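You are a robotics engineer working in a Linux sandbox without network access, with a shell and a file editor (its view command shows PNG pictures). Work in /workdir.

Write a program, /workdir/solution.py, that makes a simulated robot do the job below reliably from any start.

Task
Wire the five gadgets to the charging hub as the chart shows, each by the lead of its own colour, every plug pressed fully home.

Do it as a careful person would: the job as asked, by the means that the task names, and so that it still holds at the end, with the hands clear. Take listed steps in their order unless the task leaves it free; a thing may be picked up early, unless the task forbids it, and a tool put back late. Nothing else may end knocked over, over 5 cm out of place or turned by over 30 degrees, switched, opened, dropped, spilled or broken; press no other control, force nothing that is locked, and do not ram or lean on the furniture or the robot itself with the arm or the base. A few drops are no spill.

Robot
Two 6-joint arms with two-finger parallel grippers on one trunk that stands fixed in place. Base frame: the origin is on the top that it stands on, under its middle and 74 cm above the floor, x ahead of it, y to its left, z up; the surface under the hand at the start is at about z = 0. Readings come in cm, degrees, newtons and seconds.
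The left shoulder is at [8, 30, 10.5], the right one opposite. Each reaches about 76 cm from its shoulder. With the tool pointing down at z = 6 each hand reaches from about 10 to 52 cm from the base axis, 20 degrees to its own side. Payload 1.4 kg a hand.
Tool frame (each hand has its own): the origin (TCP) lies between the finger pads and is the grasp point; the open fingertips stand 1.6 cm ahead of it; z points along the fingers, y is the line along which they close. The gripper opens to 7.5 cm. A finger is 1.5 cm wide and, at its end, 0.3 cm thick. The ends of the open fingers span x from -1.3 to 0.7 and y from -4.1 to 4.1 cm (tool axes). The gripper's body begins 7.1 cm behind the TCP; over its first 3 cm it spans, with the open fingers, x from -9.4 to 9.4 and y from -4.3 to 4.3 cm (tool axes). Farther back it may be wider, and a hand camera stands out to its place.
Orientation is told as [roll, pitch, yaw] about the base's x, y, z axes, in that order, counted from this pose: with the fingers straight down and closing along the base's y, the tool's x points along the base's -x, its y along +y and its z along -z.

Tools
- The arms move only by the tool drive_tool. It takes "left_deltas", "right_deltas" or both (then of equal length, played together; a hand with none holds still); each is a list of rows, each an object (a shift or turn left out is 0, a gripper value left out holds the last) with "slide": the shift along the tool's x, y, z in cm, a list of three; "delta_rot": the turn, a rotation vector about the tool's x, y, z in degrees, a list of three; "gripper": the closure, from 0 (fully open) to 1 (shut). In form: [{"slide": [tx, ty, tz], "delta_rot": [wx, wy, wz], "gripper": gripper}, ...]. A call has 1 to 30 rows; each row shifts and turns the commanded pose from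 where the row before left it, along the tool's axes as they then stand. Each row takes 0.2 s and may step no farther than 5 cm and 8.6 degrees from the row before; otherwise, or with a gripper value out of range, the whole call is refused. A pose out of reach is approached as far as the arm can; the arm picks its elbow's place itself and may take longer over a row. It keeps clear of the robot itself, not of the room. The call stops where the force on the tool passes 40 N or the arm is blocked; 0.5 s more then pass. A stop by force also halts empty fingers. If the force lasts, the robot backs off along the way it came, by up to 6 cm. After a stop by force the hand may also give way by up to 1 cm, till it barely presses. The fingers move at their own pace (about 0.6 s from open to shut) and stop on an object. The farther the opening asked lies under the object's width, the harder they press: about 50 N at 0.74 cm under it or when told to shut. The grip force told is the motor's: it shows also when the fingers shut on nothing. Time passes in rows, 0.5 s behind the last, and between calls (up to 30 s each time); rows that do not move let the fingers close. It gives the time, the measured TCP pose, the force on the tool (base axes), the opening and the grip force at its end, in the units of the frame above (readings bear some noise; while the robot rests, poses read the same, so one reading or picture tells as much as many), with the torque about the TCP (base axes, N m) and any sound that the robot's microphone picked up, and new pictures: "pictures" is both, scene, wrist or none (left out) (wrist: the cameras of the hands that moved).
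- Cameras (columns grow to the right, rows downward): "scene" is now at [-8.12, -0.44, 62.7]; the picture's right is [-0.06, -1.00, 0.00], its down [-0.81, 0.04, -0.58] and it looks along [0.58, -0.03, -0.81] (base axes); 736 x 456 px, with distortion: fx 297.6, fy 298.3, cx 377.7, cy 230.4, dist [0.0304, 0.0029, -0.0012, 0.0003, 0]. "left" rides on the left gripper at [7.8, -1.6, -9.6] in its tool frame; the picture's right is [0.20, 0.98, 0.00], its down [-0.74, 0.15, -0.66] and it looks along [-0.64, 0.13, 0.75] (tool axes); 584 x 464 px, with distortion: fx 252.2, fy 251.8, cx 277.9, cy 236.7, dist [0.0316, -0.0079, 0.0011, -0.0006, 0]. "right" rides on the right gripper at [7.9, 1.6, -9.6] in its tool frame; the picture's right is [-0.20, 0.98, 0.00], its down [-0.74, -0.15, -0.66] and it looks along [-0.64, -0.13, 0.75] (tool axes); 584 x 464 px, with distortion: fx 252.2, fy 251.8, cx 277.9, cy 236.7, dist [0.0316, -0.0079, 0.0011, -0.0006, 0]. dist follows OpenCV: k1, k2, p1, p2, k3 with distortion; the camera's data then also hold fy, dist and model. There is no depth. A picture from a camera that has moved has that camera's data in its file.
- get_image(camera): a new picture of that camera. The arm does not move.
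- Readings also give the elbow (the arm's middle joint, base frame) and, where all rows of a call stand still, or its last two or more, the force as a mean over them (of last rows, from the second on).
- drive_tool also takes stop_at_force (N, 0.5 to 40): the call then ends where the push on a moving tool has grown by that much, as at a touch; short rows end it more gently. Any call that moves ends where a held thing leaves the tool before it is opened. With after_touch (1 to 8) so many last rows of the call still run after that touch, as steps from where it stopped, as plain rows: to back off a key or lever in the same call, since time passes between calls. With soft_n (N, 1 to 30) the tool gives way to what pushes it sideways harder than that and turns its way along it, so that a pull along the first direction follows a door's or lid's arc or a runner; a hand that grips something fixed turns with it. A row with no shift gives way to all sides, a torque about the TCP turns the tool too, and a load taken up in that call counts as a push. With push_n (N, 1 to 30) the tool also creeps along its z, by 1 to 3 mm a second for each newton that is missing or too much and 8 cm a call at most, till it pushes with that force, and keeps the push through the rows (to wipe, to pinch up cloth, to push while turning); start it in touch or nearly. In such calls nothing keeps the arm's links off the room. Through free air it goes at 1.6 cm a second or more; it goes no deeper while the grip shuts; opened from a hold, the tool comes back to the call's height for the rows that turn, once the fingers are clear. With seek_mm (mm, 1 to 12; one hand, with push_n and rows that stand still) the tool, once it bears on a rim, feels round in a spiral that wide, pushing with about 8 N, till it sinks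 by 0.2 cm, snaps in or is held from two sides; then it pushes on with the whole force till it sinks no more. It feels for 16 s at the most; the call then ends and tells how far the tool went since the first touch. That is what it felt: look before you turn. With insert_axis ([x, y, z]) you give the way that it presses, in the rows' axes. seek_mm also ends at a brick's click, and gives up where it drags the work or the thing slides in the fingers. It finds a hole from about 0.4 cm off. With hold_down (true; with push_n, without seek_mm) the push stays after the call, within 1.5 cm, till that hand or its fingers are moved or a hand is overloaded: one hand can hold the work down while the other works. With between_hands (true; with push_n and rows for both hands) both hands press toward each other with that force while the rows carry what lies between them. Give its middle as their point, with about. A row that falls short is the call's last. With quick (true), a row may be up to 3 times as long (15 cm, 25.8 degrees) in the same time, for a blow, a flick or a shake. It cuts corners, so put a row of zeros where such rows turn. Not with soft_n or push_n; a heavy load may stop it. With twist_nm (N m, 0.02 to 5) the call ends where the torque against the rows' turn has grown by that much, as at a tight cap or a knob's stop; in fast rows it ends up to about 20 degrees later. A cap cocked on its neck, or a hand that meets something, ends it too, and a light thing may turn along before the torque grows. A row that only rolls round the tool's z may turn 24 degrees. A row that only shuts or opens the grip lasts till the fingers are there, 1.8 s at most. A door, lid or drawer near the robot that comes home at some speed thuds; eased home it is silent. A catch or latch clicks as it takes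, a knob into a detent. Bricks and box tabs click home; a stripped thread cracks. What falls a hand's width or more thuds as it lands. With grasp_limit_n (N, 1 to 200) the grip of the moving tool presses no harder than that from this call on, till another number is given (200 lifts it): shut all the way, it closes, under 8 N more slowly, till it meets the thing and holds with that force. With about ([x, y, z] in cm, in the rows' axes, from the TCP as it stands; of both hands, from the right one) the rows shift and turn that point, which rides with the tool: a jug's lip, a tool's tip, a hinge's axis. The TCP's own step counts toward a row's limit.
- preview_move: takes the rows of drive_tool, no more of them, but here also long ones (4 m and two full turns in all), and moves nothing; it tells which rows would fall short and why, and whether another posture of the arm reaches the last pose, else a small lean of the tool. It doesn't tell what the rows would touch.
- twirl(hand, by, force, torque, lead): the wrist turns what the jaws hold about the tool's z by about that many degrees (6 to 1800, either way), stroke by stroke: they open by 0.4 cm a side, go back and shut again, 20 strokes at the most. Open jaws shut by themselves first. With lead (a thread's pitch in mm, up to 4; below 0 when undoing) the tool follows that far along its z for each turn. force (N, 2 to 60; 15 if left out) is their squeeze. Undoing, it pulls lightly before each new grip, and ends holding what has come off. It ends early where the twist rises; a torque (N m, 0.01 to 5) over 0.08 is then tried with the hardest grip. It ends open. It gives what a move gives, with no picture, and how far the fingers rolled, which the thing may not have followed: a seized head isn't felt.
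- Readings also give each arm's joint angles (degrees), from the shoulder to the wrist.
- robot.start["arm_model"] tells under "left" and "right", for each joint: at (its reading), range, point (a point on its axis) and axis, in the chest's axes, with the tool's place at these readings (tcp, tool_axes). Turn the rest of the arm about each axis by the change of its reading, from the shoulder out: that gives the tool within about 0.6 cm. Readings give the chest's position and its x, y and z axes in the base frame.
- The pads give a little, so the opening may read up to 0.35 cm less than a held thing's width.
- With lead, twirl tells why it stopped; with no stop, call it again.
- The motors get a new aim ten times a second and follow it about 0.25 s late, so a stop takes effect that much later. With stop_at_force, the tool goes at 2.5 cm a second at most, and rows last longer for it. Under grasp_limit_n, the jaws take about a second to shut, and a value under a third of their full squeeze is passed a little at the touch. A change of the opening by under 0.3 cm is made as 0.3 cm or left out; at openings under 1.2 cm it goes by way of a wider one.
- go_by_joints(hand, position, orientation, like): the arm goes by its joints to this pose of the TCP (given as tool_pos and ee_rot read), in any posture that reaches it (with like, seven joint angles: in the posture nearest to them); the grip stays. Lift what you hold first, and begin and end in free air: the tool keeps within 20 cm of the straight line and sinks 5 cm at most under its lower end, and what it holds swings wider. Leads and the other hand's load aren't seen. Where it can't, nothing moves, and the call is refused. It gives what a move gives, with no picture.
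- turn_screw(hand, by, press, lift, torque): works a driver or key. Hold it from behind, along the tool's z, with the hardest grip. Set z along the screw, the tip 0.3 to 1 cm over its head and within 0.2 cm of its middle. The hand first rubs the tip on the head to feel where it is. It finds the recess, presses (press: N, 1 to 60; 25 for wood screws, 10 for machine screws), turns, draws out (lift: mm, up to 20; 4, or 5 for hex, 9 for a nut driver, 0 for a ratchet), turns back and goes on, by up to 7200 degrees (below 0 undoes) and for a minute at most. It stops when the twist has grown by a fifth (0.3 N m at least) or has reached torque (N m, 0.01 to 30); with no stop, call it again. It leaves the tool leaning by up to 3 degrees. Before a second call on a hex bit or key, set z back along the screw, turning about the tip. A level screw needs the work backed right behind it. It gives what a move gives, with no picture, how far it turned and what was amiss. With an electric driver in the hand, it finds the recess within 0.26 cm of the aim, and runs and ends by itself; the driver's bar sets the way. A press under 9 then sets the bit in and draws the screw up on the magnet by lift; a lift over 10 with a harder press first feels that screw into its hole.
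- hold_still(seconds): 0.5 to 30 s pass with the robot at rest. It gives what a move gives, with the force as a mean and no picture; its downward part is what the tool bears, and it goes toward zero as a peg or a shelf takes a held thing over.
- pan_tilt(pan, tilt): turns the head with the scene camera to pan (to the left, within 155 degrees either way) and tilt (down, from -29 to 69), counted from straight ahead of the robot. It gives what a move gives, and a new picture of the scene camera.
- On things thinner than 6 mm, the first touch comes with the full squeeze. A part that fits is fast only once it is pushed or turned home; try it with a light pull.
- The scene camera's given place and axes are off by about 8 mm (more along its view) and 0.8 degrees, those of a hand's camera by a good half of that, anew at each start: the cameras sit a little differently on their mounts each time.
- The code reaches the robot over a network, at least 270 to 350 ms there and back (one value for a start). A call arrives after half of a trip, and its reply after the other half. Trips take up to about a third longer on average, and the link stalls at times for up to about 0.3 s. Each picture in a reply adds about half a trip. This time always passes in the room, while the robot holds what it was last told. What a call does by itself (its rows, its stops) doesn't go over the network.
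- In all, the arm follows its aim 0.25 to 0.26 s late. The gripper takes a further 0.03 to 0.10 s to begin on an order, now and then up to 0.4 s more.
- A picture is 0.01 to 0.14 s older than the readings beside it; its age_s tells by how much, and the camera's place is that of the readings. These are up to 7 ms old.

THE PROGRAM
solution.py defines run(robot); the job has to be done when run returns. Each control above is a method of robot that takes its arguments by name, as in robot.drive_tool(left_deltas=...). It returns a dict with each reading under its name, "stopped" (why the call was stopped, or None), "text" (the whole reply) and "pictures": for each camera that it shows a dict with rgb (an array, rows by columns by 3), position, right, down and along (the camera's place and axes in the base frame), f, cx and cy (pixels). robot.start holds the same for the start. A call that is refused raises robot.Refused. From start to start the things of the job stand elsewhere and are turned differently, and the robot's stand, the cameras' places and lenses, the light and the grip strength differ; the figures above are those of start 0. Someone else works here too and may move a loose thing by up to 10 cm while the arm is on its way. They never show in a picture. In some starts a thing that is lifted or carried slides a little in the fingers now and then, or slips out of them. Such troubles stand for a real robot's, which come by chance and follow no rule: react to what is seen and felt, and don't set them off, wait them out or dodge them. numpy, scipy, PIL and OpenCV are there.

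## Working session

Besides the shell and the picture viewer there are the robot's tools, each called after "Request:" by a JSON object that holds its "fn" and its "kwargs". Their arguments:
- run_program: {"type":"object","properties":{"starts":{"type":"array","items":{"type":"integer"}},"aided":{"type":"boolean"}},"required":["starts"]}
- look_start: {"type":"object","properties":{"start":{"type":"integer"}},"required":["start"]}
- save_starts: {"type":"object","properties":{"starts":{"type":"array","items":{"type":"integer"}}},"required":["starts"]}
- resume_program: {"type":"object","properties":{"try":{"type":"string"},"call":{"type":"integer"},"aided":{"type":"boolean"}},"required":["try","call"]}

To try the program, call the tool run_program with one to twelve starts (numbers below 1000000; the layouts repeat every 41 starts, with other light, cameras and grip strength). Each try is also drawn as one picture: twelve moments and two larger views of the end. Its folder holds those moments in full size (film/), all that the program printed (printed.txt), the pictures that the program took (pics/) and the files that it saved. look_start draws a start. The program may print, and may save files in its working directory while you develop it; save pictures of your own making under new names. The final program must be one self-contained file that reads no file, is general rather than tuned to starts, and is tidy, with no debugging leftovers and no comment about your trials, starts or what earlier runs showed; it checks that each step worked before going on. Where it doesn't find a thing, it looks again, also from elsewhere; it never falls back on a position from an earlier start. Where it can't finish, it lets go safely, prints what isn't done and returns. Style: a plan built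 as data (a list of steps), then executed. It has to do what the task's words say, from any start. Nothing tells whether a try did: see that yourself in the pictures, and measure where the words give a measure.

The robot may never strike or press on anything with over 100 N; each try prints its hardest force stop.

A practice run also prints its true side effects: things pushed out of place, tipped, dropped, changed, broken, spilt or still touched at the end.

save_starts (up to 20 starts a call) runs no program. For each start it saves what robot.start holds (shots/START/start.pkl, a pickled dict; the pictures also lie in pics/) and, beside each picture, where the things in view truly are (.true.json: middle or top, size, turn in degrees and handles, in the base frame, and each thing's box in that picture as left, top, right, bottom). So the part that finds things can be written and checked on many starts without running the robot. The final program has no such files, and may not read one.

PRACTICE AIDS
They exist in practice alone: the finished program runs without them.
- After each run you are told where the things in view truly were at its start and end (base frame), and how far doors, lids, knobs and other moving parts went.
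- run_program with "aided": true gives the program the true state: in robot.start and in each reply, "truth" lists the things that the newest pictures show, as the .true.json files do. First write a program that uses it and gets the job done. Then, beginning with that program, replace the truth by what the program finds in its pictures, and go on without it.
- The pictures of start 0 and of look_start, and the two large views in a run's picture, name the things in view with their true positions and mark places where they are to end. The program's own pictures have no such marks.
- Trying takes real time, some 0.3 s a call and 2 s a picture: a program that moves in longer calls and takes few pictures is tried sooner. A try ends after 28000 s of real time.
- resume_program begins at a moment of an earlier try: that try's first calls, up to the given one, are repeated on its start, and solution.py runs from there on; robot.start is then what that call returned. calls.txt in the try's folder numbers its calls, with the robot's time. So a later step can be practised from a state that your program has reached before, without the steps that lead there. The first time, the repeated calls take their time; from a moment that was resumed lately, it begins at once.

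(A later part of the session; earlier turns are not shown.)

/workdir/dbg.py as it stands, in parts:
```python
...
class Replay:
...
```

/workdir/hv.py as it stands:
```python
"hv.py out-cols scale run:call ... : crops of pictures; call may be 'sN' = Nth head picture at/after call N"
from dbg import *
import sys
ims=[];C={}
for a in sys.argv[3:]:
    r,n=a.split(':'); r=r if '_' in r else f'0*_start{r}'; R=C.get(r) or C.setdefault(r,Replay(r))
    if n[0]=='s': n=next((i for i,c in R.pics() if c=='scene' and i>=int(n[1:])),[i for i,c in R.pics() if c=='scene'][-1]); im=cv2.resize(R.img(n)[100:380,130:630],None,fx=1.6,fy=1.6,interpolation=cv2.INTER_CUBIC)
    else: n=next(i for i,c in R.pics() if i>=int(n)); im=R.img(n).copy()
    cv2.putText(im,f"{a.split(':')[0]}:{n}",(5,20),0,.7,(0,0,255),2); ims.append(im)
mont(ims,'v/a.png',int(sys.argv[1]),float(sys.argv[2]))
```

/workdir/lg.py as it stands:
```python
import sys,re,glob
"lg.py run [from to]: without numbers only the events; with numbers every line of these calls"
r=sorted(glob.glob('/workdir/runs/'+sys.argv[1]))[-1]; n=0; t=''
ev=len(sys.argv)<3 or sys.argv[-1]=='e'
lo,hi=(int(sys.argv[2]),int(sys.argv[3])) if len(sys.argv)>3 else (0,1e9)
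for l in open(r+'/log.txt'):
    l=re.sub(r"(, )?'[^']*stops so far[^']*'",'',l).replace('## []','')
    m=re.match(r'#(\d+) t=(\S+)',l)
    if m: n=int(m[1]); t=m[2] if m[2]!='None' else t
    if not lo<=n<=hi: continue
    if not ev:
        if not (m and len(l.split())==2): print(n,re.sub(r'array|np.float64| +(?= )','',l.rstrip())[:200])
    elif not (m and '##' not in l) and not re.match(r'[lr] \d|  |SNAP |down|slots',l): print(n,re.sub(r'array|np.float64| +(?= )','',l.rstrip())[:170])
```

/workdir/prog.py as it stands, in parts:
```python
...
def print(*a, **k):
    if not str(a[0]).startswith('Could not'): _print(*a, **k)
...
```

Request:
{"fn": "run_program", "kwargs": {"starts": [102,103,107,110,112,115,118,119,120,124,125,137], "aided": true}}

```text
start 102: the program ran to its end; ended at 544 s after 213 calls; force stops 0; side effects: none; picture: runs/021_start102/film.png
truly, at the start (base frame, cm): red lead middle [26.8, 24.7, 0.2]; red wide plug middle [22.6, 36.5, 0.5], turned 29.0 degrees; red small plug middle [26.4, 38.6, 0.6], turned 29.0 degrees; blue lead middle [31.3, 13.3, 0.2]; blue wide plug middle [31.4, 23.4, 0.5], turned -13.0 degrees; blue small plug middle [35.7, 22.3, 0.5], turned -13.0 degrees; white lead middle [29.0, -11.1, 0.2]; white wide plug middle [25.3, -1.7, 0.5], turned 9.0 degrees; white small plug middle [29.7, -1.1, 0.5], turned 9.0 degrees; yellow lead middle [21.2, -26.4, 0.2]; yellow wide plug middle [15.5, -13.5, 0.5], turned 15.0 degrees; yellow small plug middle [19.7, -12.4, 0.6], turned 15.0 degrees; green lead middle [33.4, -27.2, 0.3]; green wide plug middle [30.0, -12.6, 0.6], turned 4.0 degrees; green small plug middle [34.4, -12.2, 0.5], turned 5.0 degrees; pocket radio middle [46.2, 33.4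, 4.3], turned -86.0 degrees
truly, at the end (base frame, cm): red lead middle [26.8, 24.7, 0.2]; red wide plug middle [22.6, 36.5, 0.5], turned 29.0 degrees; red small plug middle [26.4, 38.6, 0.6], turned 29.0 degrees; blue lead middle [31.3, 13.3, 0.2]; blue wide plug middle [31.4, 23.4, 0.5], turned -13.0 degrees; blue small plug middle [35.7, 22.3, 0.5], turned -13.0 degrees; white lead middle [29.0, -11.1, 0.2]; white wide plug middle [25.3, -1.7, 0.5], turned 9.0 degrees; white small plug middle [29.7, -1.1, 0.5], turned 9.0 degrees; yellow lead middle [21.2, -26.4, 0.2]; yellow wide plug middle [15.5, -13.5, 0.5], turned 15.0 degrees; yellow small plug middle [19.7, -12.4, 0.6], turned 15.0 degrees; green lead middle [33.4, -27.2, 0.3]; green wide plug middle [30.0, -12.6, 0.6], turned 4.0 degrees; green small plug middle [34.4, -12.2, 0.5], turned 5.0 degrees; mosquito trap middle [47.1, -35.7, 6.8], turned -90.0 degrees
False

start 103: the program ran to its end; ended at 215 s after 85 calls; force stops 0; side effects: none; picture: runs/021_start103/film.png
truly, at the start (base frame, cm): red lead middle [14.6, 15.8, 0.2]; red wide plug middle [21.1, 27.7, 0.5], turned -38.0 degrees; red small plug middle [24.6, 25.0, 0.6], turned -38.0 degrees; blue lead middle [32.1, 12.7, 0.2]; blue wide plug middle [32.0, 22.8, 0.5], turned -12.0 degrees; blue small plug middle [36.3, 21.7, 0.5], turned -12.0 degrees; white lead middle [32.5, -10.8, 0.2]; white wide plug middle [32.6, -0.7, 0.5], turned -13.0 degrees; white small plug middle [36.9, -1.8, 0.5], turned -13.0 degrees; yellow lead middle [19.2, -37.1, 0.2]; yellow wide plug middle [15.8, -23.5, 0.5], turned 5.0 degrees; yellow small plug middle [20.1, -23.1, 0.6], turned 5.0 degrees; green lead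 middle [35.9, -27.9, 0.2]; green wide plug middle [36.3, -13.7, 0.5], turned 5.0 degrees; green small plug middle [40.6, -13.4, 0.5], turned 5.0 degrees; wifi router middle [48.1, -22.2, 7.3], turned -90.0 degrees
truly, at the end (base frame, cm): red lead middle [14.6, 15.8, 0.2]; red wide plug middle [21.1, 27.7, 0.5], turned -38.0 degrees; red small plug middle [24.6, 25.0, 0.6], turned -38.0 degrees; blue lead middle [32.1, 12.7, 0.2]; blue wide plug middle [32.0, 22.8, 0.5], turned -12.0 degrees; blue small plug middle [36.3, 21.7, 0.5], turned -12.0 degrees; white lead middle [32.5, -10.8, 0.2]; white wide plug middle [32.6, -0.7, 0.5], turned -13.0 degrees; white small plug middle [36.9, -1.8, 0.5], turned -13.0 degrees; yellow lead middle [19.2, -37.1, 0.2]; yellow wide plug middle [15.8, -23.5, 0.5], turned 5.0 degrees; yellow small plug middle [20.1, -23.1, 0.6], turned 5.0 degrees; green lead middle [35.9, -27.9, 0.2]; green wide plug middle [36.3, -13.7, 0.5], turned 5.0 degrees; green small plug middle [40.6, -13.4, 0.5], turned 5.0 degrees
True

start 107: the program ran to its end; ended at 293 s after 119 calls; force stops 0; side effects: none; picture: runs/021_start107/film.png
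truly, at the start (base frame, cm): red lead middle [22.7, 18.3, 0.2]; red wide plug middle [13.5, 28.0, 0.5], turned 21.0 degrees; red small plug middle [17.6, 29.6, 0.6], turned 21.0 degrees; blue lead middle [36.8, 35.3, 0.2]; blue wide plug middle [40.5, 43.9, 0.5], turned -23.0 degrees; blue small plug middle [44.5, 42.0, 0.5], turned -23.0 degrees; white lead middle [20.5, -1.3, 0.2]; white wide plug middle [21.5, 8.8, 0.5], turned -18.0 degrees; white small plug middle [25.6, 7.2, 0.5], turned -18.0 degrees; yellow lead middle [28.8, -29.8, 0.2]; yellow wide plug middle [20.5, -18.4, 0.5], turned 27.0 degrees; yellow small plug middle [24.4, -16.4, 0.6], turned 27.0 degrees; green lead middle [37.3, -26.5, 0.2]; green wide plug middle [35.0, -11.8, 0.5], turned 3.0 degrees; green small plug middle [39.4, -11.7, 0.5], turned 3.0 degrees; pocket radio middle [42.3, 31.5, 4.3], turned -104.0 degrees
truly, at the end (base frame, cm): red lead middle [22.7, 18.3, 0.2]; red wide plug middle [13.5, 28.0, 0.5], turned 21.0 degrees; red small plug middle [17.6, 29.6, 0.6], turned 21.0 degrees; blue lead middle [36.8, 35.3, 0.2]; blue wide plug middle [40.5, 43.9, 0.5], turned -23.0 degrees; blue small plug middle [44.5, 42.0, 0.5], turned -23.0 degrees; white lead middle [20.5, -1.3, 0.2]; white wide plug middle [21.5, 8.8, 0.5], turned -18.0 degrees; white small plug middle [25.6, 7.2, 0.5], turned -18.0 degrees; yellow lead middle [28.8, -29.8, 0.2]; yellow wide plug middle [20.5, -18.4, 0.5], turned 27.0 degrees; yellow small plug middle [24.4, -16.4, 0.6], turned 27.0 degrees; green lead middle [37.3, -26.5, 0.2]; green wide plug middle [35.0, -11.8, 0.5], turned 3.0 degrees; green small plug middle [39.4, -11.7, 0.5], turned 3.0 degrees
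True

start 110: the program ran to its end; ended at 307 s after 122 calls; force stops 0; side effects: none; picture: runs/021_start110/film.png
truly, at the start (base frame, cm): red lead middle [7.4, 52.9, 0.2]; red wide plug middle [11.9, 65.6, 0.5], turned -29.0 degrees; red small plug middle [15.8, 63.6, 0.6], turned -29.0 degrees; blue lead middle [32.3, 70.4, 0.2]; blue wide plug middle [30.1, 80.2, 0.5], turned 0.0 degrees; blue small plug middle [34.5, 80.1, 0.5], turned 0.0 degrees; white lead middle [30.7, 40.5, 0.2]; white wide plug middle [32.0, 48.5, 0.5], turned 7.0 degrees; white small plug middle [36.3, 48.9, 0.5], turned 7.0 degrees; yellow lead middle [25.4, 20.4, 0.2]; yellow wide plug middle [31.1, 33.3, 0.5], turned -32.0 degrees; yellow small plug middle [34.8, 30.9, 0.6], turned -33.0 degrees; green lead middle [35.9, 27.6, 0.3]; green wide plug middle [33.6, 40.2, 0.5], turned 35.0 degrees; green small plug middle [37.2, 42.6, 0.5], turned 35.0 degrees; wifi router middle [43.5, 29.0, 7.3], turned -79.0 degrees
truly, at the end (base frame, cm): red lead middle [7.4, 52.9, 0.2]; red wide plug middle [11.9, 65.6, 0.5], turned -29.0 degrees; red small plug middle [15.8, 63.6, 0.6], turned -29.0 degrees; blue lead middle [32.3, 70.4, 0.2]; blue wide plug middle [30.1, 80.2, 0.5], turned 0.0 degrees; blue small plug middle [34.5, 80.1, 0.5], turned 0.0 degrees; white lead middle [30.7, 40.5, 0.2]; white wide plug middle [32.0, 48.5, 0.5], turned 7.0 degrees; white small plug middle [36.3, 48.9, 0.5], turned 7.0 degrees; yellow lead middle [25.4, 20.4, 0.2]; yellow wide plug middle [31.1, 33.3, 0.5], turned -32.0 degrees; yellow small plug middle [34.8, 30.9, 0.6], turned -33.0 degrees; green lead middle [35.9, 27.6, 0.3]; green wide plug middle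 [33.6, 40.2, 0.5], turned 35.0 degrees; green small plug middle [37.2, 42.6, 0.5], turned 35.0 degrees
False

start 112: the program ran to its end; ended at 261 s after 102 calls; force stops 0; side effects: none; picture: runs/021_start112/film.png
truly, at the start (base frame, cm): red lead middle [28.0, 26.2, 0.2]; red wide plug middle [32.2, 37.5, 0.5], turned -5.0 degrees; red small plug middle [36.6, 37.1, 0.6], turned -5.0 degrees; blue lead middle [30.8, 15.5, 0.2]; blue wide plug middle [30.6, 25.6, 0.5], turned -11.0 degrees; blue small plug middle [34.9, 24.7, 0.5], turned -11.0 degrees; white lead middle [17.0, -8.7, 0.2]; white wide plug middle [18.9, 1.2, 0.5], turned -24.0 degrees; white small plug middle [22.9, -0.6, 0.5], turned -24.0 degrees; yellow lead middle [22.7, -38.5, 0.3]; yellow wide plug middle [22.9, -24.5, 0.5], turned -10.0 degrees; yellow small plug middle [27.3, -25.2, 0.6], turned -10.0 degrees; green lead middle [31.1, -22.2, 0.2]; green wide plug middle [28.2, -7.4, 0.5], turned 3.0 degrees; green small plug middle [32.6, -7.3, 0.5], turned 3.0 degrees; emergency lantern middle [46.2, -23.7, 7.5], turned -96.0 degrees
truly, at the end (base frame, cm): red lead middle [28.0, 26.2, 0.2]; red wide plug middle [32.2, 37.5, 0.5], turned -5.0 degrees; red small plug middle [36.6, 37.1, 0.6], turned -5.0 degrees; blue lead middle [30.8, 15.5, 0.2]; blue wide plug middle [30.6, 25.6, 0.5], turned -11.0 degrees; blue small plug middle [34.9, 24.7, 0.5], turned -11.0 degrees; white lead middle [17.0, -8.7, 0.2]; white wide plug middle [18.9, 1.2, 0.5], turned -24.0 degrees; white small plug middle [22.9, -0.6, 0.5], turned -24.0 degrees; yellow lead middle [22.7, -38.5, 0.3]; yellow wide plug middle [22.9, -24.5, 0.5], turned -10.0 degrees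; yellow small plug middle [27.3, -25.2, 0.6], turned -10.0 degrees; green lead middle [31.1, -22.2, 0.2]; green wide plug middle [28.2, -7.4, 0.5], turned 3.0 degrees; green small plug middle [32.6, -7.3, 0.5], turned 3.0 degrees; mosquito trap middle [60.6, -31.6, 6.8], turned -111.0 degrees
False

start 115: the program ran to its end; ended at 295 s after 118 calls; force stops 0; side effects: none; picture: runs/021_start115/film.png
truly, at the start (base frame, cm): red lead middle [19.3, 24.8, 0.2]; blue lead middle [34.2, 30.5, 0.2]; blue wide plug middle [31.0, 40.1, 0.5], turned 6.0 degrees; blue small plug middle [35.4, 40.4, 0.5], turned 6.0 degrees; white lead middle [31.1, 9.9, 0.2]; white wide plug middle [26.5, 18.6, 0.5], turned 21.0 degrees; white small plug middle [30.7, 20.0, 0.5], turned 21.0 degrees; yellow lead middle [9.6, -7.4, 0.2]; yellow wide plug middle [12.1, 6.5, 0.5], turned -19.0 degrees; yellow small plug middle [16.3, 5.0, 0.6], turned -19.0 degrees; green lead middle [34.8, -18.7, 0.2]; green wide plug middle [33.9, -4.7, 0.5], turned 14.0 degrees; green small plug middle [38.2, -3.8, 0.5], turned 14.0 degrees; battery pack middle [43.2, 29.2, 6.9], turned -100.0 degrees; mosquito trap middle [40.7, -25.2, 6.8], turned -103.0 degrees; pocket radio middle [46.0, 41.8, 4.3], turned -105.0 degrees
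truly, at the end (base frame, cm): red lead middle [19.3, 24.8, 0.2]; red small plug middle [17.0, 38.2, 0.6], turned 19.0 degrees; blue lead middle [34.2, 30.5, 0.2]; blue wide plug middle [31.0, 40.1, 0.5], turned 6.0 degrees; blue small plug middle [35.4, 40.4, 0.5], turned 6.0 degrees; white lead middle [30.9, 9.8, 0.2]; white wide plug middle [26.5, 18.6, 0.5], turned 21.0 degrees; white small plug middle [30.7, 20.0, 0.5], turned 21.0 degrees; yellow lead middle [9.6, -7.4, 0.2]; yellow wide plug middle [12.1, 6.5, 0.5], turned -19.0 degrees; yellow small plug middle [16.3, 5.0, 0.6], turned -19.0 degrees; green lead middle [34.8, -18.7, 0.2]; green wide plug middle [33.9, -4.7, 0.5], turned 14.0 degrees; green small plug middle [38.2, -3.8, 0.5], turned 14.0 degrees
True

start 118: the program ran to its end; ended at 271 s after 103 calls; force stops 0; side effects: none; picture: runs/021_start118/film.png
truly, at the start (base frame, cm): red lead middle [25.9, 26.8, 0.4]; red wide plug middle [21.0, 39.2, 0.5], turned 13.0 degrees; red small plug middle [25.3, 40.2, 0.6], turned 13.0 degrees; blue lead middle [23.9, 21.0, 0.2]; blue wide plug middle [23.0, 31.0, 0.5], turned -7.0 degrees; blue small plug middle [27.4, 30.4, 0.5], turned -8.0 degrees; white lead middle [33.7, -9.2, 0.5]; white wide plug middle [34.1, -2.2, 0.5], turned 24.0 degrees; white small plug middle [38.2, -0.6, 0.5], turned 24.0 degrees; yellow lead middle [23.6, -30.8, 0.2]; yellow wide plug middle [19.4, -17.3, 0.5], turned 8.0 degrees; yellow small plug middle [23.8, -16.7, 0.6], turned 8.0 degrees; green lead middle [32.7, -29.1, 0.2]; green wide plug middle [29.2, -14.4, 0.5], turned 5.0 degrees; green small plug middle [33.6, -14.2, 0.5], turned 5.0 degrees; pocket radio middle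 [43.2, 33.6, 4.3], turned -70.0 degrees
truly, at the end (base frame, cm): red lead middle [25.9, 26.8, 0.4]; red wide plug middle [21.0, 39.2, 0.5], turned 13.0 degrees; red small plug middle [25.3, 40.2, 0.6], turned 13.0 degrees; blue lead middle [23.9, 21.0, 0.2]; blue wide plug middle [23.0, 31.0, 0.5], turned -7.0 degrees; blue small plug middle [27.4, 30.4, 0.5], turned -8.0 degrees; white lead middle [33.7, -9.2, 0.5]; white wide plug middle [34.1, -2.2, 0.5], turned 24.0 degrees; white small plug middle [38.2, -0.6, 0.5], turned 24.0 degrees; yellow lead middle [23.6, -30.8, 0.2]; yellow wide plug middle [19.4, -17.3, 0.5], turned 8.0 degrees; yellow small plug middle [23.8, -16.7, 0.6], turned 8.0 degrees; green lead middle [32.7, -29.1, 0.2]; green wide plug middle [29.2, -14.4, 0.5], turned 5.0 degrees; green small plug middle [33.6, -14.2, 0.5], turned 5.0 degrees; mosquito trap middle [59.2, -32.6, 6.8], turned -121.0 degrees
False

start 119: the program ran to its end; ended at 245 s after 95 calls; force stops 0; side effects: none; picture: runs/021_start119/film.png
truly, at the start (base frame, cm): red lead middle [27.4, 52.7, 0.5]; red wide plug middle [33.3, 64.7, 0.5], turned -36.0 degrees; red small plug middle [36.9, 62.1, 0.6], turned -36.0 degrees; blue lead middle [29.0, 46.3, 0.2]; blue wide plug middle [33.1, 55.5, 0.5], turned -37.0 degrees; blue small plug middle [36.5, 52.8, 0.5], turned -37.0 degrees; white lead middle [26.0, 13.4, 0.2]; white wide plug middle [24.2, 23.1, 0.5], turned 4.0 degrees; white small plug middle [28.6, 23.2, 0.5], turned 4.0 degrees; yellow lead middle [13.2, -5.8, 0.2]; yellow wide plug middle [15.3, 8.1, 0.5], turned -18.0 degrees; yellow small plug middle [19.5, 6.7, 0.6], turned -18.0 degrees; green lead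 middle [26.3, -3.5, 0.2]; green wide plug middle [29.4, 11.2, 0.5], turned -20.0 degrees; green small plug middle [33.5, 9.5, 0.5], turned -20.0 degrees; battery pack middle [46.2, 41.0, 6.9], turned -83.0 degrees
truly, at the end (base frame, cm): red lead middle [27.4, 52.7, 0.5]; red wide plug middle [33.3, 64.7, 0.5], turned -36.0 degrees; red small plug middle [36.9, 62.1, 0.6], turned -36.0 degrees; blue lead middle [29.0, 46.3, 0.2]; blue wide plug middle [33.1, 55.5, 0.5], turned -37.0 degrees; blue small plug middle [36.5, 52.8, 0.5], turned -37.0 degrees; white lead middle [26.0, 13.4, 0.2]; white wide plug middle [24.2, 23.1, 0.5], turned 4.0 degrees; white small plug middle [28.6, 23.2, 0.5], turned 4.0 degrees; yellow lead middle [13.2, -5.8, 0.2]; yellow wide plug middle [15.3, 8.1, 0.5], turned -18.0 degrees; yellow small plug middle [19.5, 6.7, 0.6], turned -18.0 degrees; green lead middle [26.3, -3.5, 0.2]; green wide plug middle [29.4, 11.2, 0.5], turned -20.0 degrees; green small plug middle [33.5, 9.5, 0.5], turned -20.0 degrees
True

start 120: the program ran to its end; ended at 234 s after 88 calls; force stops 0; side effects: none; picture: runs/021_start120/film.png
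truly, at the start (base frame, cm): red lead middle [8.3, 60.6, 0.2]; red wide plug middle [9.8, 74.1, 0.5], turned -16.0 degrees; red small plug middle [14.0, 72.9, 0.6], turned -16.0 degrees; blue lead middle [29.9, 59.3, 0.2]; blue wide plug middle [27.6, 69.1, 0.5], turned 0.0 degrees; blue small plug middle [32.0, 69.0, 0.5], turned 0.0 degrees; white lead middle [30.9, 31.4, 0.2]; white wide plug middle [31.8, 39.1, 0.5], turned 14.0 degrees; white small plug middle [36.0, 40.0, 0.5], turned 14.0 degrees; yellow lead middle [19.6, 2.5, 0.3]; yellow wide plug middle [22.7, 16.5, 0.5], turned -20.0 degrees; yellow small plug middle [26.2, 14.6, 0.6], turned -24.0 degrees; green lead middle [26.8, 14.4, 0.2]; green wide plug middle [31.8, 28.7, 0.5], turned -28.0 degrees; green small plug middle [35.6, 26.4, 0.5], turned -28.0 degrees; wifi router middle [42.6, 28.4, 7.3], turned -92.0 degrees
truly, at the end (base frame, cm): red lead middle [8.3, 60.6, 0.2]; red wide plug middle [9.8, 74.1, 0.5], turned -16.0 degrees; red small plug middle [14.0, 72.9, 0.6], turned -16.0 degrees; blue lead middle [29.9, 59.3, 0.2]; blue wide plug middle [27.6, 69.1, 0.5], turned 0.0 degrees; blue small plug middle [32.0, 69.0, 0.5], turned 0.0 degrees; white lead middle [30.9, 31.4, 0.2]; white wide plug middle [31.8, 39.1, 0.5], turned 14.0 degrees; white small plug middle [36.0, 40.0, 0.5], turned 14.0 degrees; yellow lead middle [19.6, 2.5, 0.3]; yellow wide plug middle [22.7, 16.5, 0.5], turned -20.0 degrees; yellow small plug middle [26.2, 14.6, 0.6], turned -24.0 degrees; green lead middle [26.8, 14.4, 0.2]; green wide plug middle [31.8, 28.7, 0.5], turned -28.0 degrees; green small plug middle [35.6, 26.4, 0.5], turned -28.0 degrees
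False

start 124: the program ran to its end; ended at 236 s after 91 calls; force stops 0; side effects: none; picture: runs/021_start124/film.png
truly, at the start (base frame, cm): red lead middle [9.7, 54.9, 0.2]; red wide plug middle [12.1, 68.3, 0.5], turned -19.0 degrees; red small plug middle [16.3, 66.8, 0.6], turned -19.0 degrees; blue lead middle [35.6, 73.6, 0.2]; blue wide plug middle [39.0, 83.1, 0.5], turned -32.0 degrees; blue small plug middle [42.7, 80.6, 0.5], turned -32.0 degrees; white lead middle [27.5, 40.5, 0.2]; white wide plug middle [27.8, 50.6, 0.5], turned -14.0 degrees; white small plug middle [32.1, 49.4, 0.5], turned -14.0 degrees; yellow lead middle [19.4, 14.4, 0.2]; yellow wide plug middle [13.7, 27.2, 0.5], turned 15.0 degrees; yellow small plug middle [18.0, 28.4, 0.6], turned 15.0 degrees; green lead middle [36.4, 10.0, 0.2]; green wide plug middle [36.3, 22.6, 0.5], turned 29.0 degrees; green small plug middle [40.2, 24.6, 0.5], turned 29.0 degrees; wifi router middle [47.6, 27.4, 7.3], turned -91.0 degrees
truly, at the end (base frame, cm): red lead middle [9.7, 54.9, 0.2]; red wide plug middle [12.1, 68.3, 0.5], turned -19.0 degrees; red small plug middle [16.3, 66.8, 0.6], turned -19.0 degrees; blue lead middle [35.6, 73.6, 0.2]; blue wide plug middle [39.0, 83.1, 0.5], turned -32.0 degrees; blue small plug middle [42.7, 80.6, 0.5], turned -32.0 degrees; white lead middle [27.5, 40.5, 0.2]; white wide plug middle [27.8, 50.6, 0.5], turned -14.0 degrees; white small plug middle [32.1, 49.4, 0.5], turned -14.0 degrees; yellow lead middle [19.4, 14.4, 0.2]; yellow wide plug middle [13.7, 27.2, 0.5], turned 15.0 degrees; yellow small plug middle [18.0, 28.4, 0.6], turned 15.0 degrees; green lead middle [36.4, 10.0, 0.2]; green wide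 plug middle [36.3, 22.6, 0.5], turned 29.0 degrees; green small plug middle [40.2, 24.6, 0.5], turned 29.0 degrees
True

start 125: the program ran to its end; ended at 724 s after 284 calls; force stops 0; side effects: none; picture: runs/021_start125/film.png
truly, at the start (base frame, cm): red lead middle [21.4, 30.1, 0.3]; blue lead middle [25.1, 25.9, 0.2]; blue wide plug middle [22.6, 35.7, 0.5], turned 1.0 degrees; blue small plug middle [27.1, 35.7, 0.5], turned 1.0 degrees; white lead middle [20.0, -10.4, 0.2]; white wide plug middle [17.7, -0.6, 0.5], turned 1.0 degrees; white small plug middle [22.1, -0.6, 0.5], turned 1.0 degrees; yellow lead middle [23.2, -27.4, 0.2]; yellow wide plug middle [19.6, -13.8, 0.5], turned 6.0 degrees; yellow small plug middle [24.0, -13.3, 0.6], turned 6.0 degrees; green lead middle [38.2, -27.9, 0.2]; green wide plug middle [32.1, -14.2, 0.5], turned 16.0 degrees; green small plug middle [36.4, -13.1, 0.5], turned 16.0 degrees; battery pack middle [47.1, 26.2, 6.9], turned -90.0 degrees; pocket radio middle [43.6, 37.6, 4.3], turned -102.0 degrees; emergency lantern middle [46.1, -18.7, 7.5], turned -94.0 degrees
truly, at the end (base frame, cm): red lead middle [21.4, 30.1, 0.3]; red wide plug middle [20.4, 44.0, 0.5], turned -22.0 degrees; red small plug middle [24.5, 42.4, 0.6], turned -22.0 degrees; blue lead middle [25.1, 25.9, 0.2]; blue wide plug middle [22.6, 35.7, 0.5], turned 1.0 degrees; blue small plug middle [27.1, 35.7, 0.5], turned 1.0 degrees; white lead middle [20.0, -10.4, 0.2]; white wide plug middle [17.7, -0.6, 0.5], turned 1.0 degrees; white small plug middle [22.1, -0.6, 0.5], turned 1.0 degrees; yellow lead middle [23.2, -27.4, 0.2]; yellow wide plug middle [19.6, -13.8, 0.5], turned 6.0 degrees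; yellow small plug middle [24.0, -13.3, 0.6], turned 6.0 degrees; green lead middle [38.2, -27.9, 0.2]; green wide plug middle [32.1, -14.2, 0.5], turned 16.0 degrees; green small plug middle [36.4, -13.1, 0.5], turned 16.0 degrees; emergency lantern middle [47.3, -19.2, 7.5], turned -90.0 degrees
False

start 137: the program ran to its end; ended at 415 s after 170 calls; force stops 0; side effects: none; picture: runs/021_start137/film.png
truly, at the start (base frame, cm): red lead middle [28.0, 13.5, 0.2]; red wide plug middle [19.7, 24.3, 0.5], turned 28.0 degrees; red small plug middle [23.6, 26.4, 0.6], turned 28.0 degrees; blue lead middle [41.2, 23.4, 0.2]; blue wide plug middle [41.4, 33.5, 0.5], turned -14.0 degrees; blue small plug middle [45.6, 32.4, 0.5], turned -14.0 degrees; white lead middle [17.9, -12.1, 0.2]; white wide plug middle [20.1, -2.3, 0.5], turned -25.0 degrees; white small plug middle [24.0, -4.3, 0.5], turned -25.0 degrees; yellow lead middle [19.3, -40.6, 0.2]; yellow wide plug middle [17.5, -26.7, 0.5], turned -2.0 degrees; yellow small plug middle [21.9, -26.8, 0.6], turned -2.0 degrees; green lead middle [38.3, -33.0, 0.2]; green wide plug middle [42.9, -22.7, 0.5], turned 19.0 degrees; green small plug middle [47.1, -21.4, 0.5], turned 19.0 degrees; emergency lantern middle [46.9, -32.4, 7.5], turned -82.0 degrees
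truly, at the end (base frame, cm): red lead middle [27.2, 13.3, 0.2]; red wide plug middle [19.7, 24.3, 0.5], turned 28.0 degrees; red small plug middle [23.2, 26.2, 0.6], turned 8.0 degrees; blue lead middle [29.5, 24.2, 0.2]; blue wide plug middle [34.7, 33.0, 0.5], turned -39.0 degrees; blue small plug middle [35.6, 31.4, 0.5], turned -35.0 degrees; white lead middle [17.9, -12.1, 0.2]; white wide plug middle [20.1, -2.3, 0.5], turned -25.0 degrees; white small plug middle [24.0, -4.3, 0.5], turned -25.0 degrees; yellow lead middle [13.2, -39.4, 0.2]; yellow wide plug middle [17.1, -26.5, 0.5], turned -25.0 degrees; yellow small plug middle [19.1, -27.0, 0.6], turned -42.0 degrees; green lead middle [25.7, -32.4, 0.2]; green wide plug middle [34.7, -21.2, 0.5], turned 3.0 degrees; green small plug middle [38.1, -31.6, 0.5], turned 1.0 degrees; wifi router middle [47.0, -21.6, 7.3], turned -90.0 degrees
False
```

```bash
cd /workdir; for s in 102 110 112 118 120; do echo == $s; python3 lg.py 021_start$s 43 130 e | grep -v -e "^[0-9]* pushed" -e STEP | cut -c1-120; done
```

```text
== 102
44 PUSH red [46.27 33.42 3.4 ] [48.54 33.3 0. ] left
46 check_gadget red [0.65 0.09] 0.45 15959
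50 PUSH yellow [ 45.07 -24.25 -5.02] [ 47.44 -24. 0. ] right
55 check_gadget yellow [0.14 0.08] 0.7 12059
63 CARRY blue [44.38 20.31 27.96] [46.29 20.56 0. ] left [ 0.91 0. -0.42]
65 check_gadget blue [0.52 0.01] 0.94 21064
68 gadget width 5.51 [ 0. -0.12 -0.32]
69 weight 6.265595467688476 [-0.77 0.21 0.01]
70 weight 9.089529745714602 [-0.52 -0.03 0.77]
71 weight 9.688117529231878 [ 0.09 -0.12 1.88]
76 PUSH blue [46.29 20.56 0. ] [47.29 20.56 0. ] left
77 check_gadget blue [0.02 0.24] 0.88 15581
85 CARRY green [ 45.72 -37.45 -17.09] [ 46.14 -35.94 0. ] right [ 0.91 0. -0.42]
87 check_gadget green [ 0.24 -0.35] 0.66 26964
92 gadget width 6.54 [ 0.04 -0.17 0.01]
93 weight 4.12374133256347 [-0.51 0.34 0.75]
94 weight 5.325236283852993 [-0.16 0.05 1.57]
95 weight 4.857346195746248 [ 0.25 -0.03 2.16]
100 PUSH green [ 46.14 -35.94 0. ] [ 47.14 -35.94 0. ] right
101 check_gadget green [0.32 0.57] 0.62 13953
109 PUSH green [ 47.07 -35.88 -2.85] [ 47.14 -35.73 0. ] right
111 check_gadget green [ 0.38 -0.04] 0.65 13860
119 PUSH green [ 47.1 -35.95 -3.51] [ 47.14 -35.76 0. ] right
121 check_gadget green [0.44 0.01] 0.65 13688
129 PUSH green [ 47.08 -35.88 -2.85] [ 47.14 -35.73 0. ] right
== 110
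44 PUSH white [43.44 28.96 11.13] [48.17 28.34 0. ] left
46 check_gadget white [0.45 0.14] 0.82 14148
50 PUSH yellow [43.04 17.14 -8.76] [47.32 17.58 0. ] left
51 check_gadget yellow [ 0.29 -0.01] 0.69 12500
55 PUSH green [40.74 4.52 -2.2 ] [47.02 4.64 0. ] left
56 check_gadget green [ 0.2 -0. ] 0.61 14779
64 PUSH white [46.61 28.2 17.89] [48.17 27.5 0. ] left
66 check_gadget white [0.34 0.17] 0.83 13455
74 CARRY blue [40.47 58.31 9.83] [46.17 60.74 0. ] left [ 0.91 0. -0.42]
76 check_gadget blue [-0.08 0.1 ] 0.95 21597
80 gadget width 5.49 [0.09 0.11 0.13]
81 weight 4.258707284411664 [-0.28 -0.05 0.55]
82 weight 6.290364528700256 [-0.25 -0.07 0.59]
83 weight 8.268521845946504 [-0.22 -0.08 0.62]
88 PUSH blue [46.17 60.74 0. ] [47.17 60.74 0. ] left
89 check_gadget blue [ 0.46 -0.11] 0.85 15753
97 CARRY white [46.82 28.03 19.55] [47.17 27.27 0. ] left [ 0. 0. -1.]
99 check_gadget white [0.3 0.04] 0.96 10151
104 gadget width 6.48 [0.21 0.06 0.11]
105 weight 2.658250959266224 [-0.1 -0.05 1.55]
106 weight 2.2406584261074753 [-0.14 0.04 1.55]
107 weight 4.300951056684008 [-0.02 -0.02 1.71]
112 PUSH white [47.17 27.27 0. ] [48.17 27.27 0. ] left
113 check_gadget white [0.05 0.35] 0.89 15123
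121 TROUBLE the gadgets do not stand against the rail
122 TROUBLE the gadgets do not stand against the rail
== 112
44 PUSH blue [44.81 21.7 -1.05] [47.29 21.76 0. ] left
46 check_gadget blue [ 0.29 -0.01] 0.84 13745
50 PUSH red [47.98 33.71 2.3 ] [48.54 33.63 0. ] left
51 check_gadget red [0.79 0.02] 0.42 14242
55 PUSH yellow [ 46.3 -23.71 -6.22] [ 47.44 -23.4 0. ] right
60 check_gadget yellow [ 0.2 -0.12] 0.68 10511
68 CARRY white [39.69 -8.27 0.59] [ 47.29 -11.79 0. ] right [ 0. 0. -1.]
70 check_gadget white [-0.23 -0.05] 0.91 8413
73 gadget width 6.48 [ 0.08 0.02 -0.09]
74 weight 4.779693910537794 [-0.03 -0.08 1.88]
75 weight 3.9427634101984403 [0.3 0.1 1.92]
76 weight 2.881401480505756 [-0.01 0.05 1.79]
81 PUSH white [ 47.29 -11.79 0. ] [ 48.29 -11.79 0. ] right
82 check_gadget white [ 0.49 -0.36] 0.78 12537
90 CARRY green [ 60.49 -31.52 -26.44] [ 46.14 -33.19 0. ] right [ 0.45 0.78 -0.42]
92 check_gadget green [0.59 0.29] -0.16 22604
92 TROUBLE the mosquito trap is no longer where it was
98 CARRY green [ 60.35 -31.46 -24.56] [ 46.14 -33.19 0. ] right [ 0.45 0.78 -0.42]
100 check_gadget green [0.68 0.22] -0.13 24304
100 TROUBLE the mosquito trap is no longer where it was
== 118
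44 PUSH blue [ 42.93 20.24 -10.36] [46.78 20.78 0. ] left
46 check_gadget blue [-0.2 -0.02] 0.84 13154
50 PUSH white [ 44.22 -11.57 11.31] [ 47.78 -12.02 0. ] right
55 check_gadget white [ 0.32 -0.06] 0.8 12316
59 PUSH yellow [ 46.7 -22.9 6.53] [ 46.93 -23.23 0. ] right
60 check_gadget yellow [-0.01 -0.17] 0.73 10405
68 CARRY red [42.92 33.43 20.13] [47.03 32.7 0. ] left [ 0. 0. -1.]
70 check_gadget red [0.13 0.65] 0.44 20664
74 gadget width 6.0 [ 0.25 0.08 -0.17]
75 weight 5.213776423712294 [-0.06 -0. 1.58]
76 weight 5.034467937923615 [0.24 0.06 1.9 ]
77 weight 4.716589713506711 [0.02 0.08 1.9 ]
82 PUSH red [47.03 32.7 0. ] [48.03 32.7 0. ] left
83 check_gadget red [-0.32 0.12] 0.49 15521
91 CARRY green [ 58.44 -32.24 -28.84] [ 45.63 -32.1 0. ] right [ 0.45 0.78 -0.42]
93 check_gadget green [ 0.85 -0.24] -0.19 25595
93 TROUBLE the mosquito trap is no longer where it was
99 CARRY green [ 58.42 -32.23 -28.85] [ 45.63 -32.1 0. ] right [ 0.45 0.78 -0.42]
101 check_gadget green [ 0.88 -0.17] -0.17 25432
101 TROUBLE the mosquito trap is no longer where it was
== 120
44 PUSH white [42.68 28.31 -2.23] [48.46 28.29 0. ] left
46 check_gadget white [ 0.31 -0.06] 0.75 12600
50 PUSH yellow [45.72 17.85 -2.46] [47.61 17.97 0. ] left
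51 check_gadget yellow [ 0.27 -0.12] 0.63 11159
55 PUSH green [45.98 4.05 4.53] [47.31 4.19 0. ] left
56 check_gadget green [ 0.61 -0.17] 0.53 12034
64 CARRY blue [41.76 59.07 -5.44] [46.46 60.69 0. ] left [ 0.91 0. -0.42]
66 check_gadget blue [ 0.03 -0.1 ] 0.93 21148
70 gadget width 5.48 [0.09 0. 0.32]
71 weight 4.554270717217885 [-0.43 0.03 0.56]
72 weight 7.111453274038264 [-0.28 -0.14 0.59]
73 weight 9.758769668375809 [-0.34 -0.01 0.87]
78 PUSH blue [46.46 60.69 0. ] [47.46 60.69 0. ] left
79 check_gadget blue [0.28 0.19] 0.78 12778
87 TROUBLE the gadgets do not stand against the rail
88 TROUBLE the gadgets do not stand against the rail
```

```bash
cd /workdir && python3 hv.py 4 0.8 102:s128 110:s60 110:s120 112:92 118:93 120:s86 125:s200 137:s165; for s in 125 137; do echo == $s; python3 lg.py 021_start$s 43 200 e | grep -v -e "^[0-9]* pushed" -e STEP -e weight -e check_gadget -e width | cut -c1-120; done; grep -h "pushed" runs/021*/log.txt | awk '{print $NF}' | sort -n | awk '{printf "%.0f ", $1}'
```

```text
== 125
44 PUSH blue [47.21 26.22 -0.56] [48.95 26.25 0. ] left
50 PUSH red [ 43.71 37.62 -11.44] [50.2 38.04 0. ] left
55 PUSH yellow [ 46.26 -18.69 -2.91] [ 49.1 -18.54 0. ] right
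68 PUSH blue [47.33 26.25 -0.08] [48.95 26.26 0. ] left
74 PUSH red [48.63 37.7 0.1 ] [50.2 37.7 0. ] left
79 PUSH yellow [ 47.5 -18.99 0.47] [ 49.1 -19.02 0. ] right
92 PUSH blue [47.33 26.25 -0.04] [48.95 26.25 0. ] left
98 PUSH red [48.64 37.71 0.29] [50.2 37.7 0. ] left
103 PUSH yellow [ 47.45 -19.07 0.35] [ 49.1 -19.09 0. ] right
116 PUSH blue [47.28 26.19 -0.08] [48.95 26.2 0. ] left
122 PUSH red [48.64 37.73 0.47] [50.2 37.71 0. ] left
127 PUSH yellow [ 47.51 -19.07 0.39] [ 49.1 -19.09 0. ] right
140 PUSH blue [47.31 26.15 0.04] [48.95 26.14 0. ] left
146 PUSH red [48.63 37.72 0.55] [50.2 37.7 0. ] left
151 PUSH yellow [ 47.51 -19.09 0.22] [ 49.1 -19.1 0. ] right
160 TROUBLE the gadgets do not stand against the rail
166 PUSH blue [47.31 26.13 0.48] [48.95 26.1 0. ] left
172 PUSH red [48.63 37.71 0.23] [50.2 37.7 0. ] left
177 PUSH yellow [ 47.36 -19.08 -0.23] [ 49.1 -19.07 0. ] right
190 PUSH blue [47.31 26.04 0.01] [48.95 26.04 0. ] left
196 PUSH red [48.64 37.71 0.27] [50.2 37.7 0. ] left
== 137
48 PUSH green [ 45.98 -45.99 -1.17] [ 47.12 -45.87 0. ] right
57 TUG blue gadget [ 44.2 25.91 435.94] [ 44.2 25.91 435.94] [-14. 0. 0.] left [ 0. 0. -1.]
71 CARRY red [44.28 12.18 27.16] [47.52 20.43 0. ] left [ 0. -0.26 -0.97]
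84 PUSH red [47.52 20.43 0. ] [48.52 20.43 0. ] left
93 CARRY blue [38.58 -1.12 -1.8 ] [46.27 10.63 0. ] left [ 0.91 0. -0.42]
100 TROUBLE the battery pack was missed
107 CARRY blue [38.57 -1.04 -1.37] [46.27 10.63 0. ] left [ 0.91 0. -0.42]
121 PUSH blue [46.27 10.63 0. ] [47.27 10.63 0. ] left
130 TUG green hub [ 43.72 -24.53 467.41] [ 39.31 -30.09 383.41] [-10.72 9. 0. ] right [ 0.67 0. -0.74]
144 TUG green gadget [ 47.26 -20.17 87.51] [ 40.66 -26.45 363.51] [-10.72 -9. 0. ] right [ 0.67 0. -0.74]
156 CARRY white [ 40. -11.36 1.79] [ 47.27 -21.77 0. ] right [ 0. 0. -1.]
169 TROUBLE the right arm cannot reach that far
6 6 7 7 7 7 7 7 7 7 7 7 7 7 8 8 8 8 8 8 8 8 8 8 8 8 8 8 8 8 8 8 8 8 8 8 8 8 8 8 8 8 8 8 8 8 8 8 8 8 8 8 8 8 9 9 9 10 10 10 10 11 11 11 11 11 11 11 11 11 11 11 11 11 11 11 11 11 11 11 12 12 12 12 12 12 12 12 12 
```

View /workdir/v/a.png

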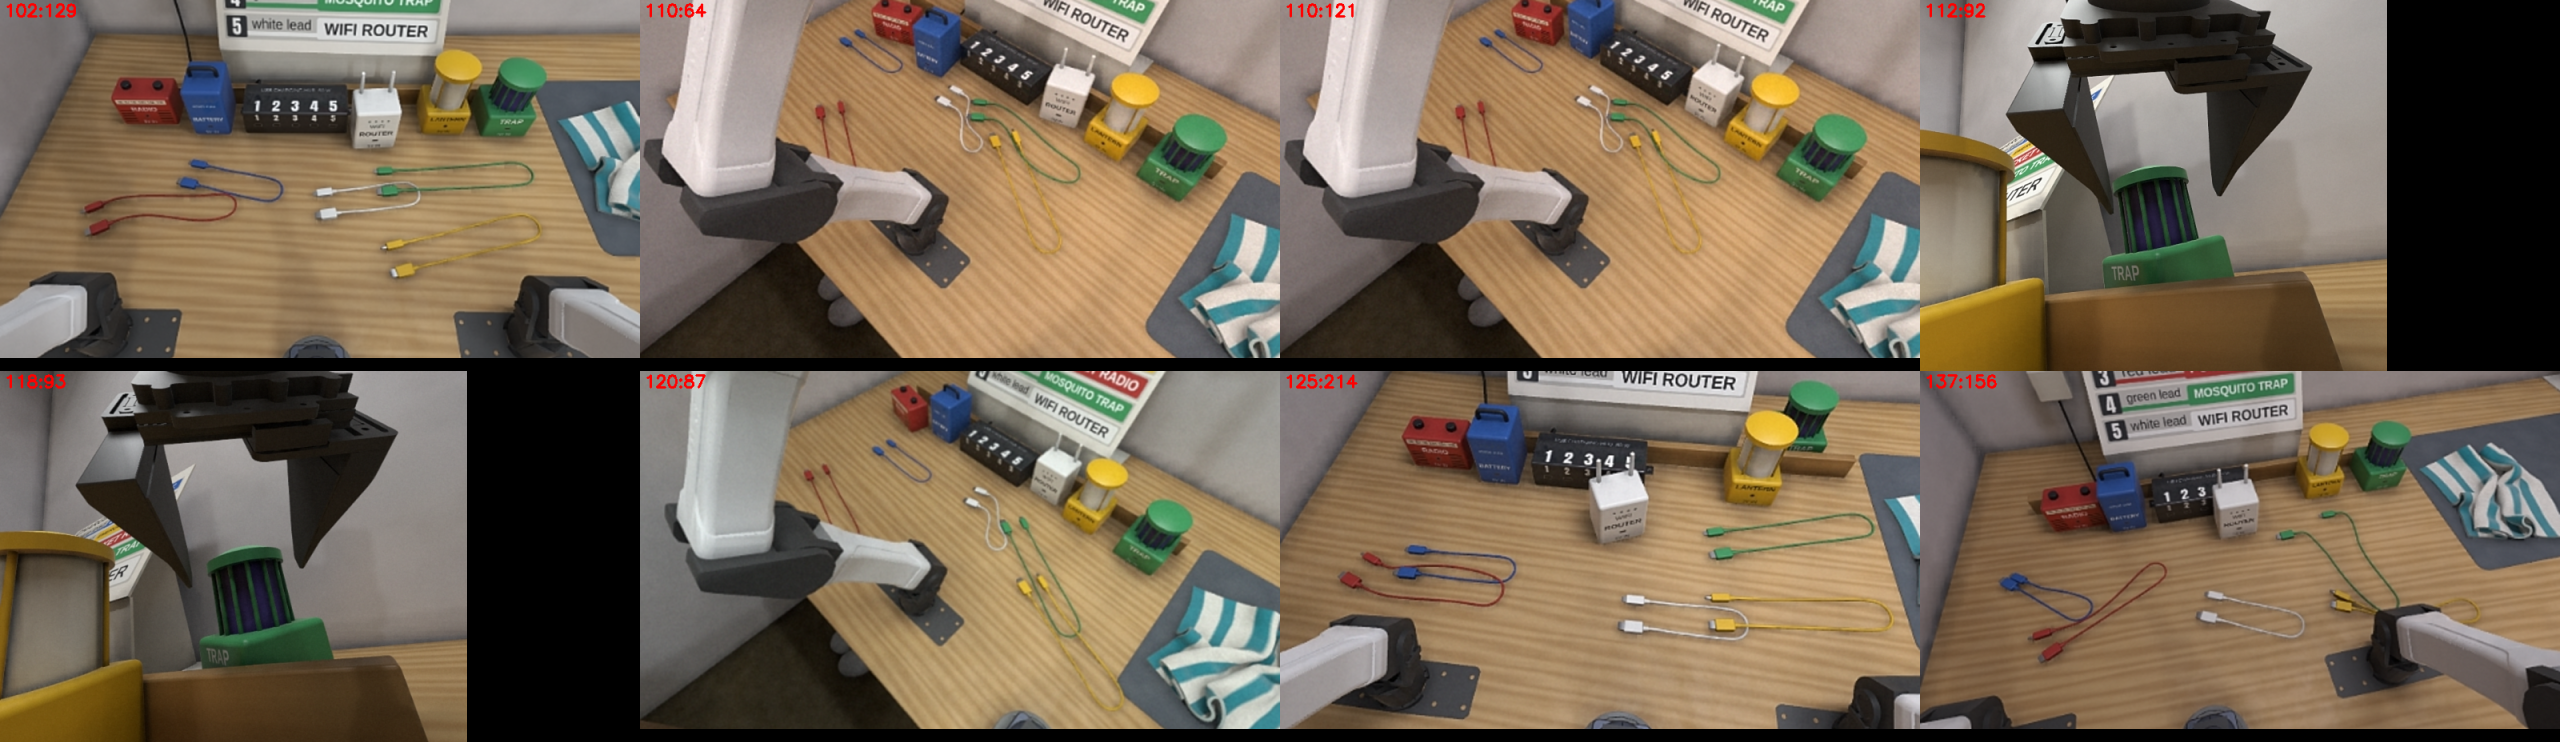

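```bash
cd /workdir && grep -h "^hub" runs/02[01]*/log.txt; grep -h "^calibrated" runs/021_start125/log.txt runs/020_start90/log.txt runs/020_start84/log.txt| cut -c1-600; cat > t.py <<'E'
from dbg import *
import json
R=Replay('021_start110')
for n in (64,121):
    print(n,[(t['name'],t['centre'],t.get('yaw')) for t in R.C[n][2]['truth'] if 'plug' not in t['name'] and 'lead' not in t['name']] if isinstance(R.C[n][2]['truth'],list) else str(R.C[n][2]['truth'])[:900])
E
python3 t.py; python3 lg.py 021_start120 87 87 | head -8;  python3 lg.py 021_start110 121 121 | head -8
```

```text
hub [47.47  4.59  0.  ] [-0.26  0.01  0.  ] 0.7924538
hub [47.36  9.49  0.  ] [-1.18 -2.05  0.  ] 0.7486132
hub [47.41  4.55  0.  ] [-0.84  0.55  0.  ] 0.79070425
hub [47.31 44.77  0.  ] [-1.05  1.07  0.  ] 0.72091764
hub [47.3   4.59  0.  ] [-1.06 -0.21  0.  ] 0.72376955
hub [46.85  4.49  0.  ] [-0.36  0.75  0.  ] 0.79149324
hub [47.35  4.52  0.  ] [-2.02  0.08  0.  ] 0.79025155
hub [47.37 24.64  0.  ] [-0.82 -0.13  0.  ] 0.78926235
hub [47.39 -5.38  0.  ] [-0.88 -0.89  0.  ] 0.3761219
hub [47.34 -5.47  0.  ] [-0.38 -0.24  0.  ] 0.8013828
hub [47.43 -5.43  0.  ] [-1.31  0.18  0.  ] 0.8100109
hub [47.39  4.56  0.  ] [-0.41 -1.11  0.  ] 0.8009869
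hub [47.16 -5.54  0.  ] [-0.32  0.54  0.  ] 0.78324765
hub [47.38  4.58  0.  ] [-1.18 -2.48  0.  ] 0.66462946
hub [47.27 44.74  0.  ] [-0.1  -0.98  0.  ] 0.7823874
hub [47.39  4.61  0.  ] [-0.74 -0.09  0.  ] 0.7984221
hub [47.25 14.51  0.  ] [-2.87 -1.05  0.  ] 0.7366381
hub [46.88  4.68  0.  ] [-0.04 -0.26  0.  ] 0.7835686
hub [47.17 24.61  0.  ] [-0.6  -0.35  0.  ] 0.8066524
hub [47.56 44.69  0.  ] [ 0.09 -0.27  0.  ] 0.76133525
hub [47.24 44.68  0.  ] [-0.59  1.39  0.  ] 0.7546385
hub [49.05  9.64  0.  ] [-3.94 -2.85  0.  ] 0.4067342
hub [47.37 -5.37  0.  ] [ 0.   -1.12  0.  ] 0.36926746
calibrated [1482 1637 1532 1924 1336 1010 1109 1903  504 1623  539  836  860 1277 1444  638 1071 1272 1396  770 1160  488  155 1134 1128] [-0.7  -0.28  0.29 -0.15  0.84  2.41] [ 0.65  0.41 -0.27 -3.64  1.64 -1.03 -0.3   0.03 -0.26 -0.57  0.71 -0.05 -1.52  0.08  0.06  0.24 -0.5 ] [-0.27  1.06 -0.26 -0.72 -1.88 -0.01 -0.41 -0.02 -0.1   0.12  0.28  0.16 -0.35 -0.34 -0.15 -0.07 -0.97]
calibrated [1689 1774 1928 1535 1347  963  798 1411  274 1365  502  806  786 1149 1617  818 1268 1543 1577  843 1187  528  521 1367 1082] [ 0.08 -0.03 -0.34 -0.35  0.03  1.5 ] [ 0.07  0.58  0.17  0.04  0.53  2.44  0.07  0.08 -0.03 -0.32  0.23 -0.43  0.24  0.15 -0.34 -0.15 -0.22] [-0.23 -0.06  0.94  4.26 -1.25 -1.82 -0.03 -0.22 -0.01  0.38 -0.01  0.09  2.03 -0.16 -0.62 -0.13  0.1 ]
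calibrated [1655 2085 1891 1650 1508 1197 1013 1598  397 1511  707 1096  826 1371 1632  759 1180 1214 1468  765 1363  509  202 1460 1315] [ 0.1   0.49 -0.12 -1.14  0.01  0.05] [ 0.65  0.52 -0.33 -3.62  1.64 -0.61  0.13  0.11 -0.11 -0.69  0.35  0.23 -1.58 -0.02 -0.03  0.14 -0.46] [-0.47  1.   -0.35 -0.57 -1.87 -0.59  0.27 -0.03  0.05  0.33 -0.11 -0.53 -0.51 -0.31 -0.09 -0.18 -0.94]
64 []
121 []
87 #87 t=226.3 pan_tilt scene
87  gadget red [ 43.21 73.31 -13.19] 0.49 [ 1.09 0.54 -9.92]
87  gadget blue [47.43 61.14 -0.04] 0.63 [0.6 0.38 0.29]
87  gadget white [48.36 28.3 -0.54] 0.66 [0.57 0.43 0.46]
87  gadget yellow [47.56 17.77 -0.4 ] 0.67 [ 0.02 -0.05 -5.01]
87  gadget green [47.23 4. -0.61] 0.66 [ 0.14 -0.04 1.16]
87  plugs red [([10.0, 75.4, 82.2], 0.86, 1.56), ([14.6, 74.3, 71.5], 0.63, 1.08)]
87  plugs blue [([27.8, 70.8, 94.6], 1.0, 2.07), ([32.3, 70.6, 88.6], 0.8, 1.69)]
121 #121 t=300.1 pan_tilt scene
121  gadget red [41.33 72.9 19.32] 0.59 [ 0.32 0.08 11.92]
121  gadget blue [47.14 60.54 0.22] 0.69 [ 0.57 0.24 -1.62]
121  gadget white [48.18 27.53 -0.27] 0.71 [0.45 0.67 0.24]
121  gadget yellow [47.41 16.8 0.38] 0.72 [-0.01 -0.12 -4.34]
121  gadget green [47.07 4.46 -0.34] 0.72 [ 0.07 -0.04 0.24]
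121  plugs red [([12.6, 66.5, 53.6], 0.96, 1.73), ([16.4, 64.6, 58.9], 0.72, 1.23)]
121  plugs blue [([29.9, 81.7, 98.7], 0.99, 2.11), ([34.5, 81.6, 89.1], 0.83, 1.74)]
```

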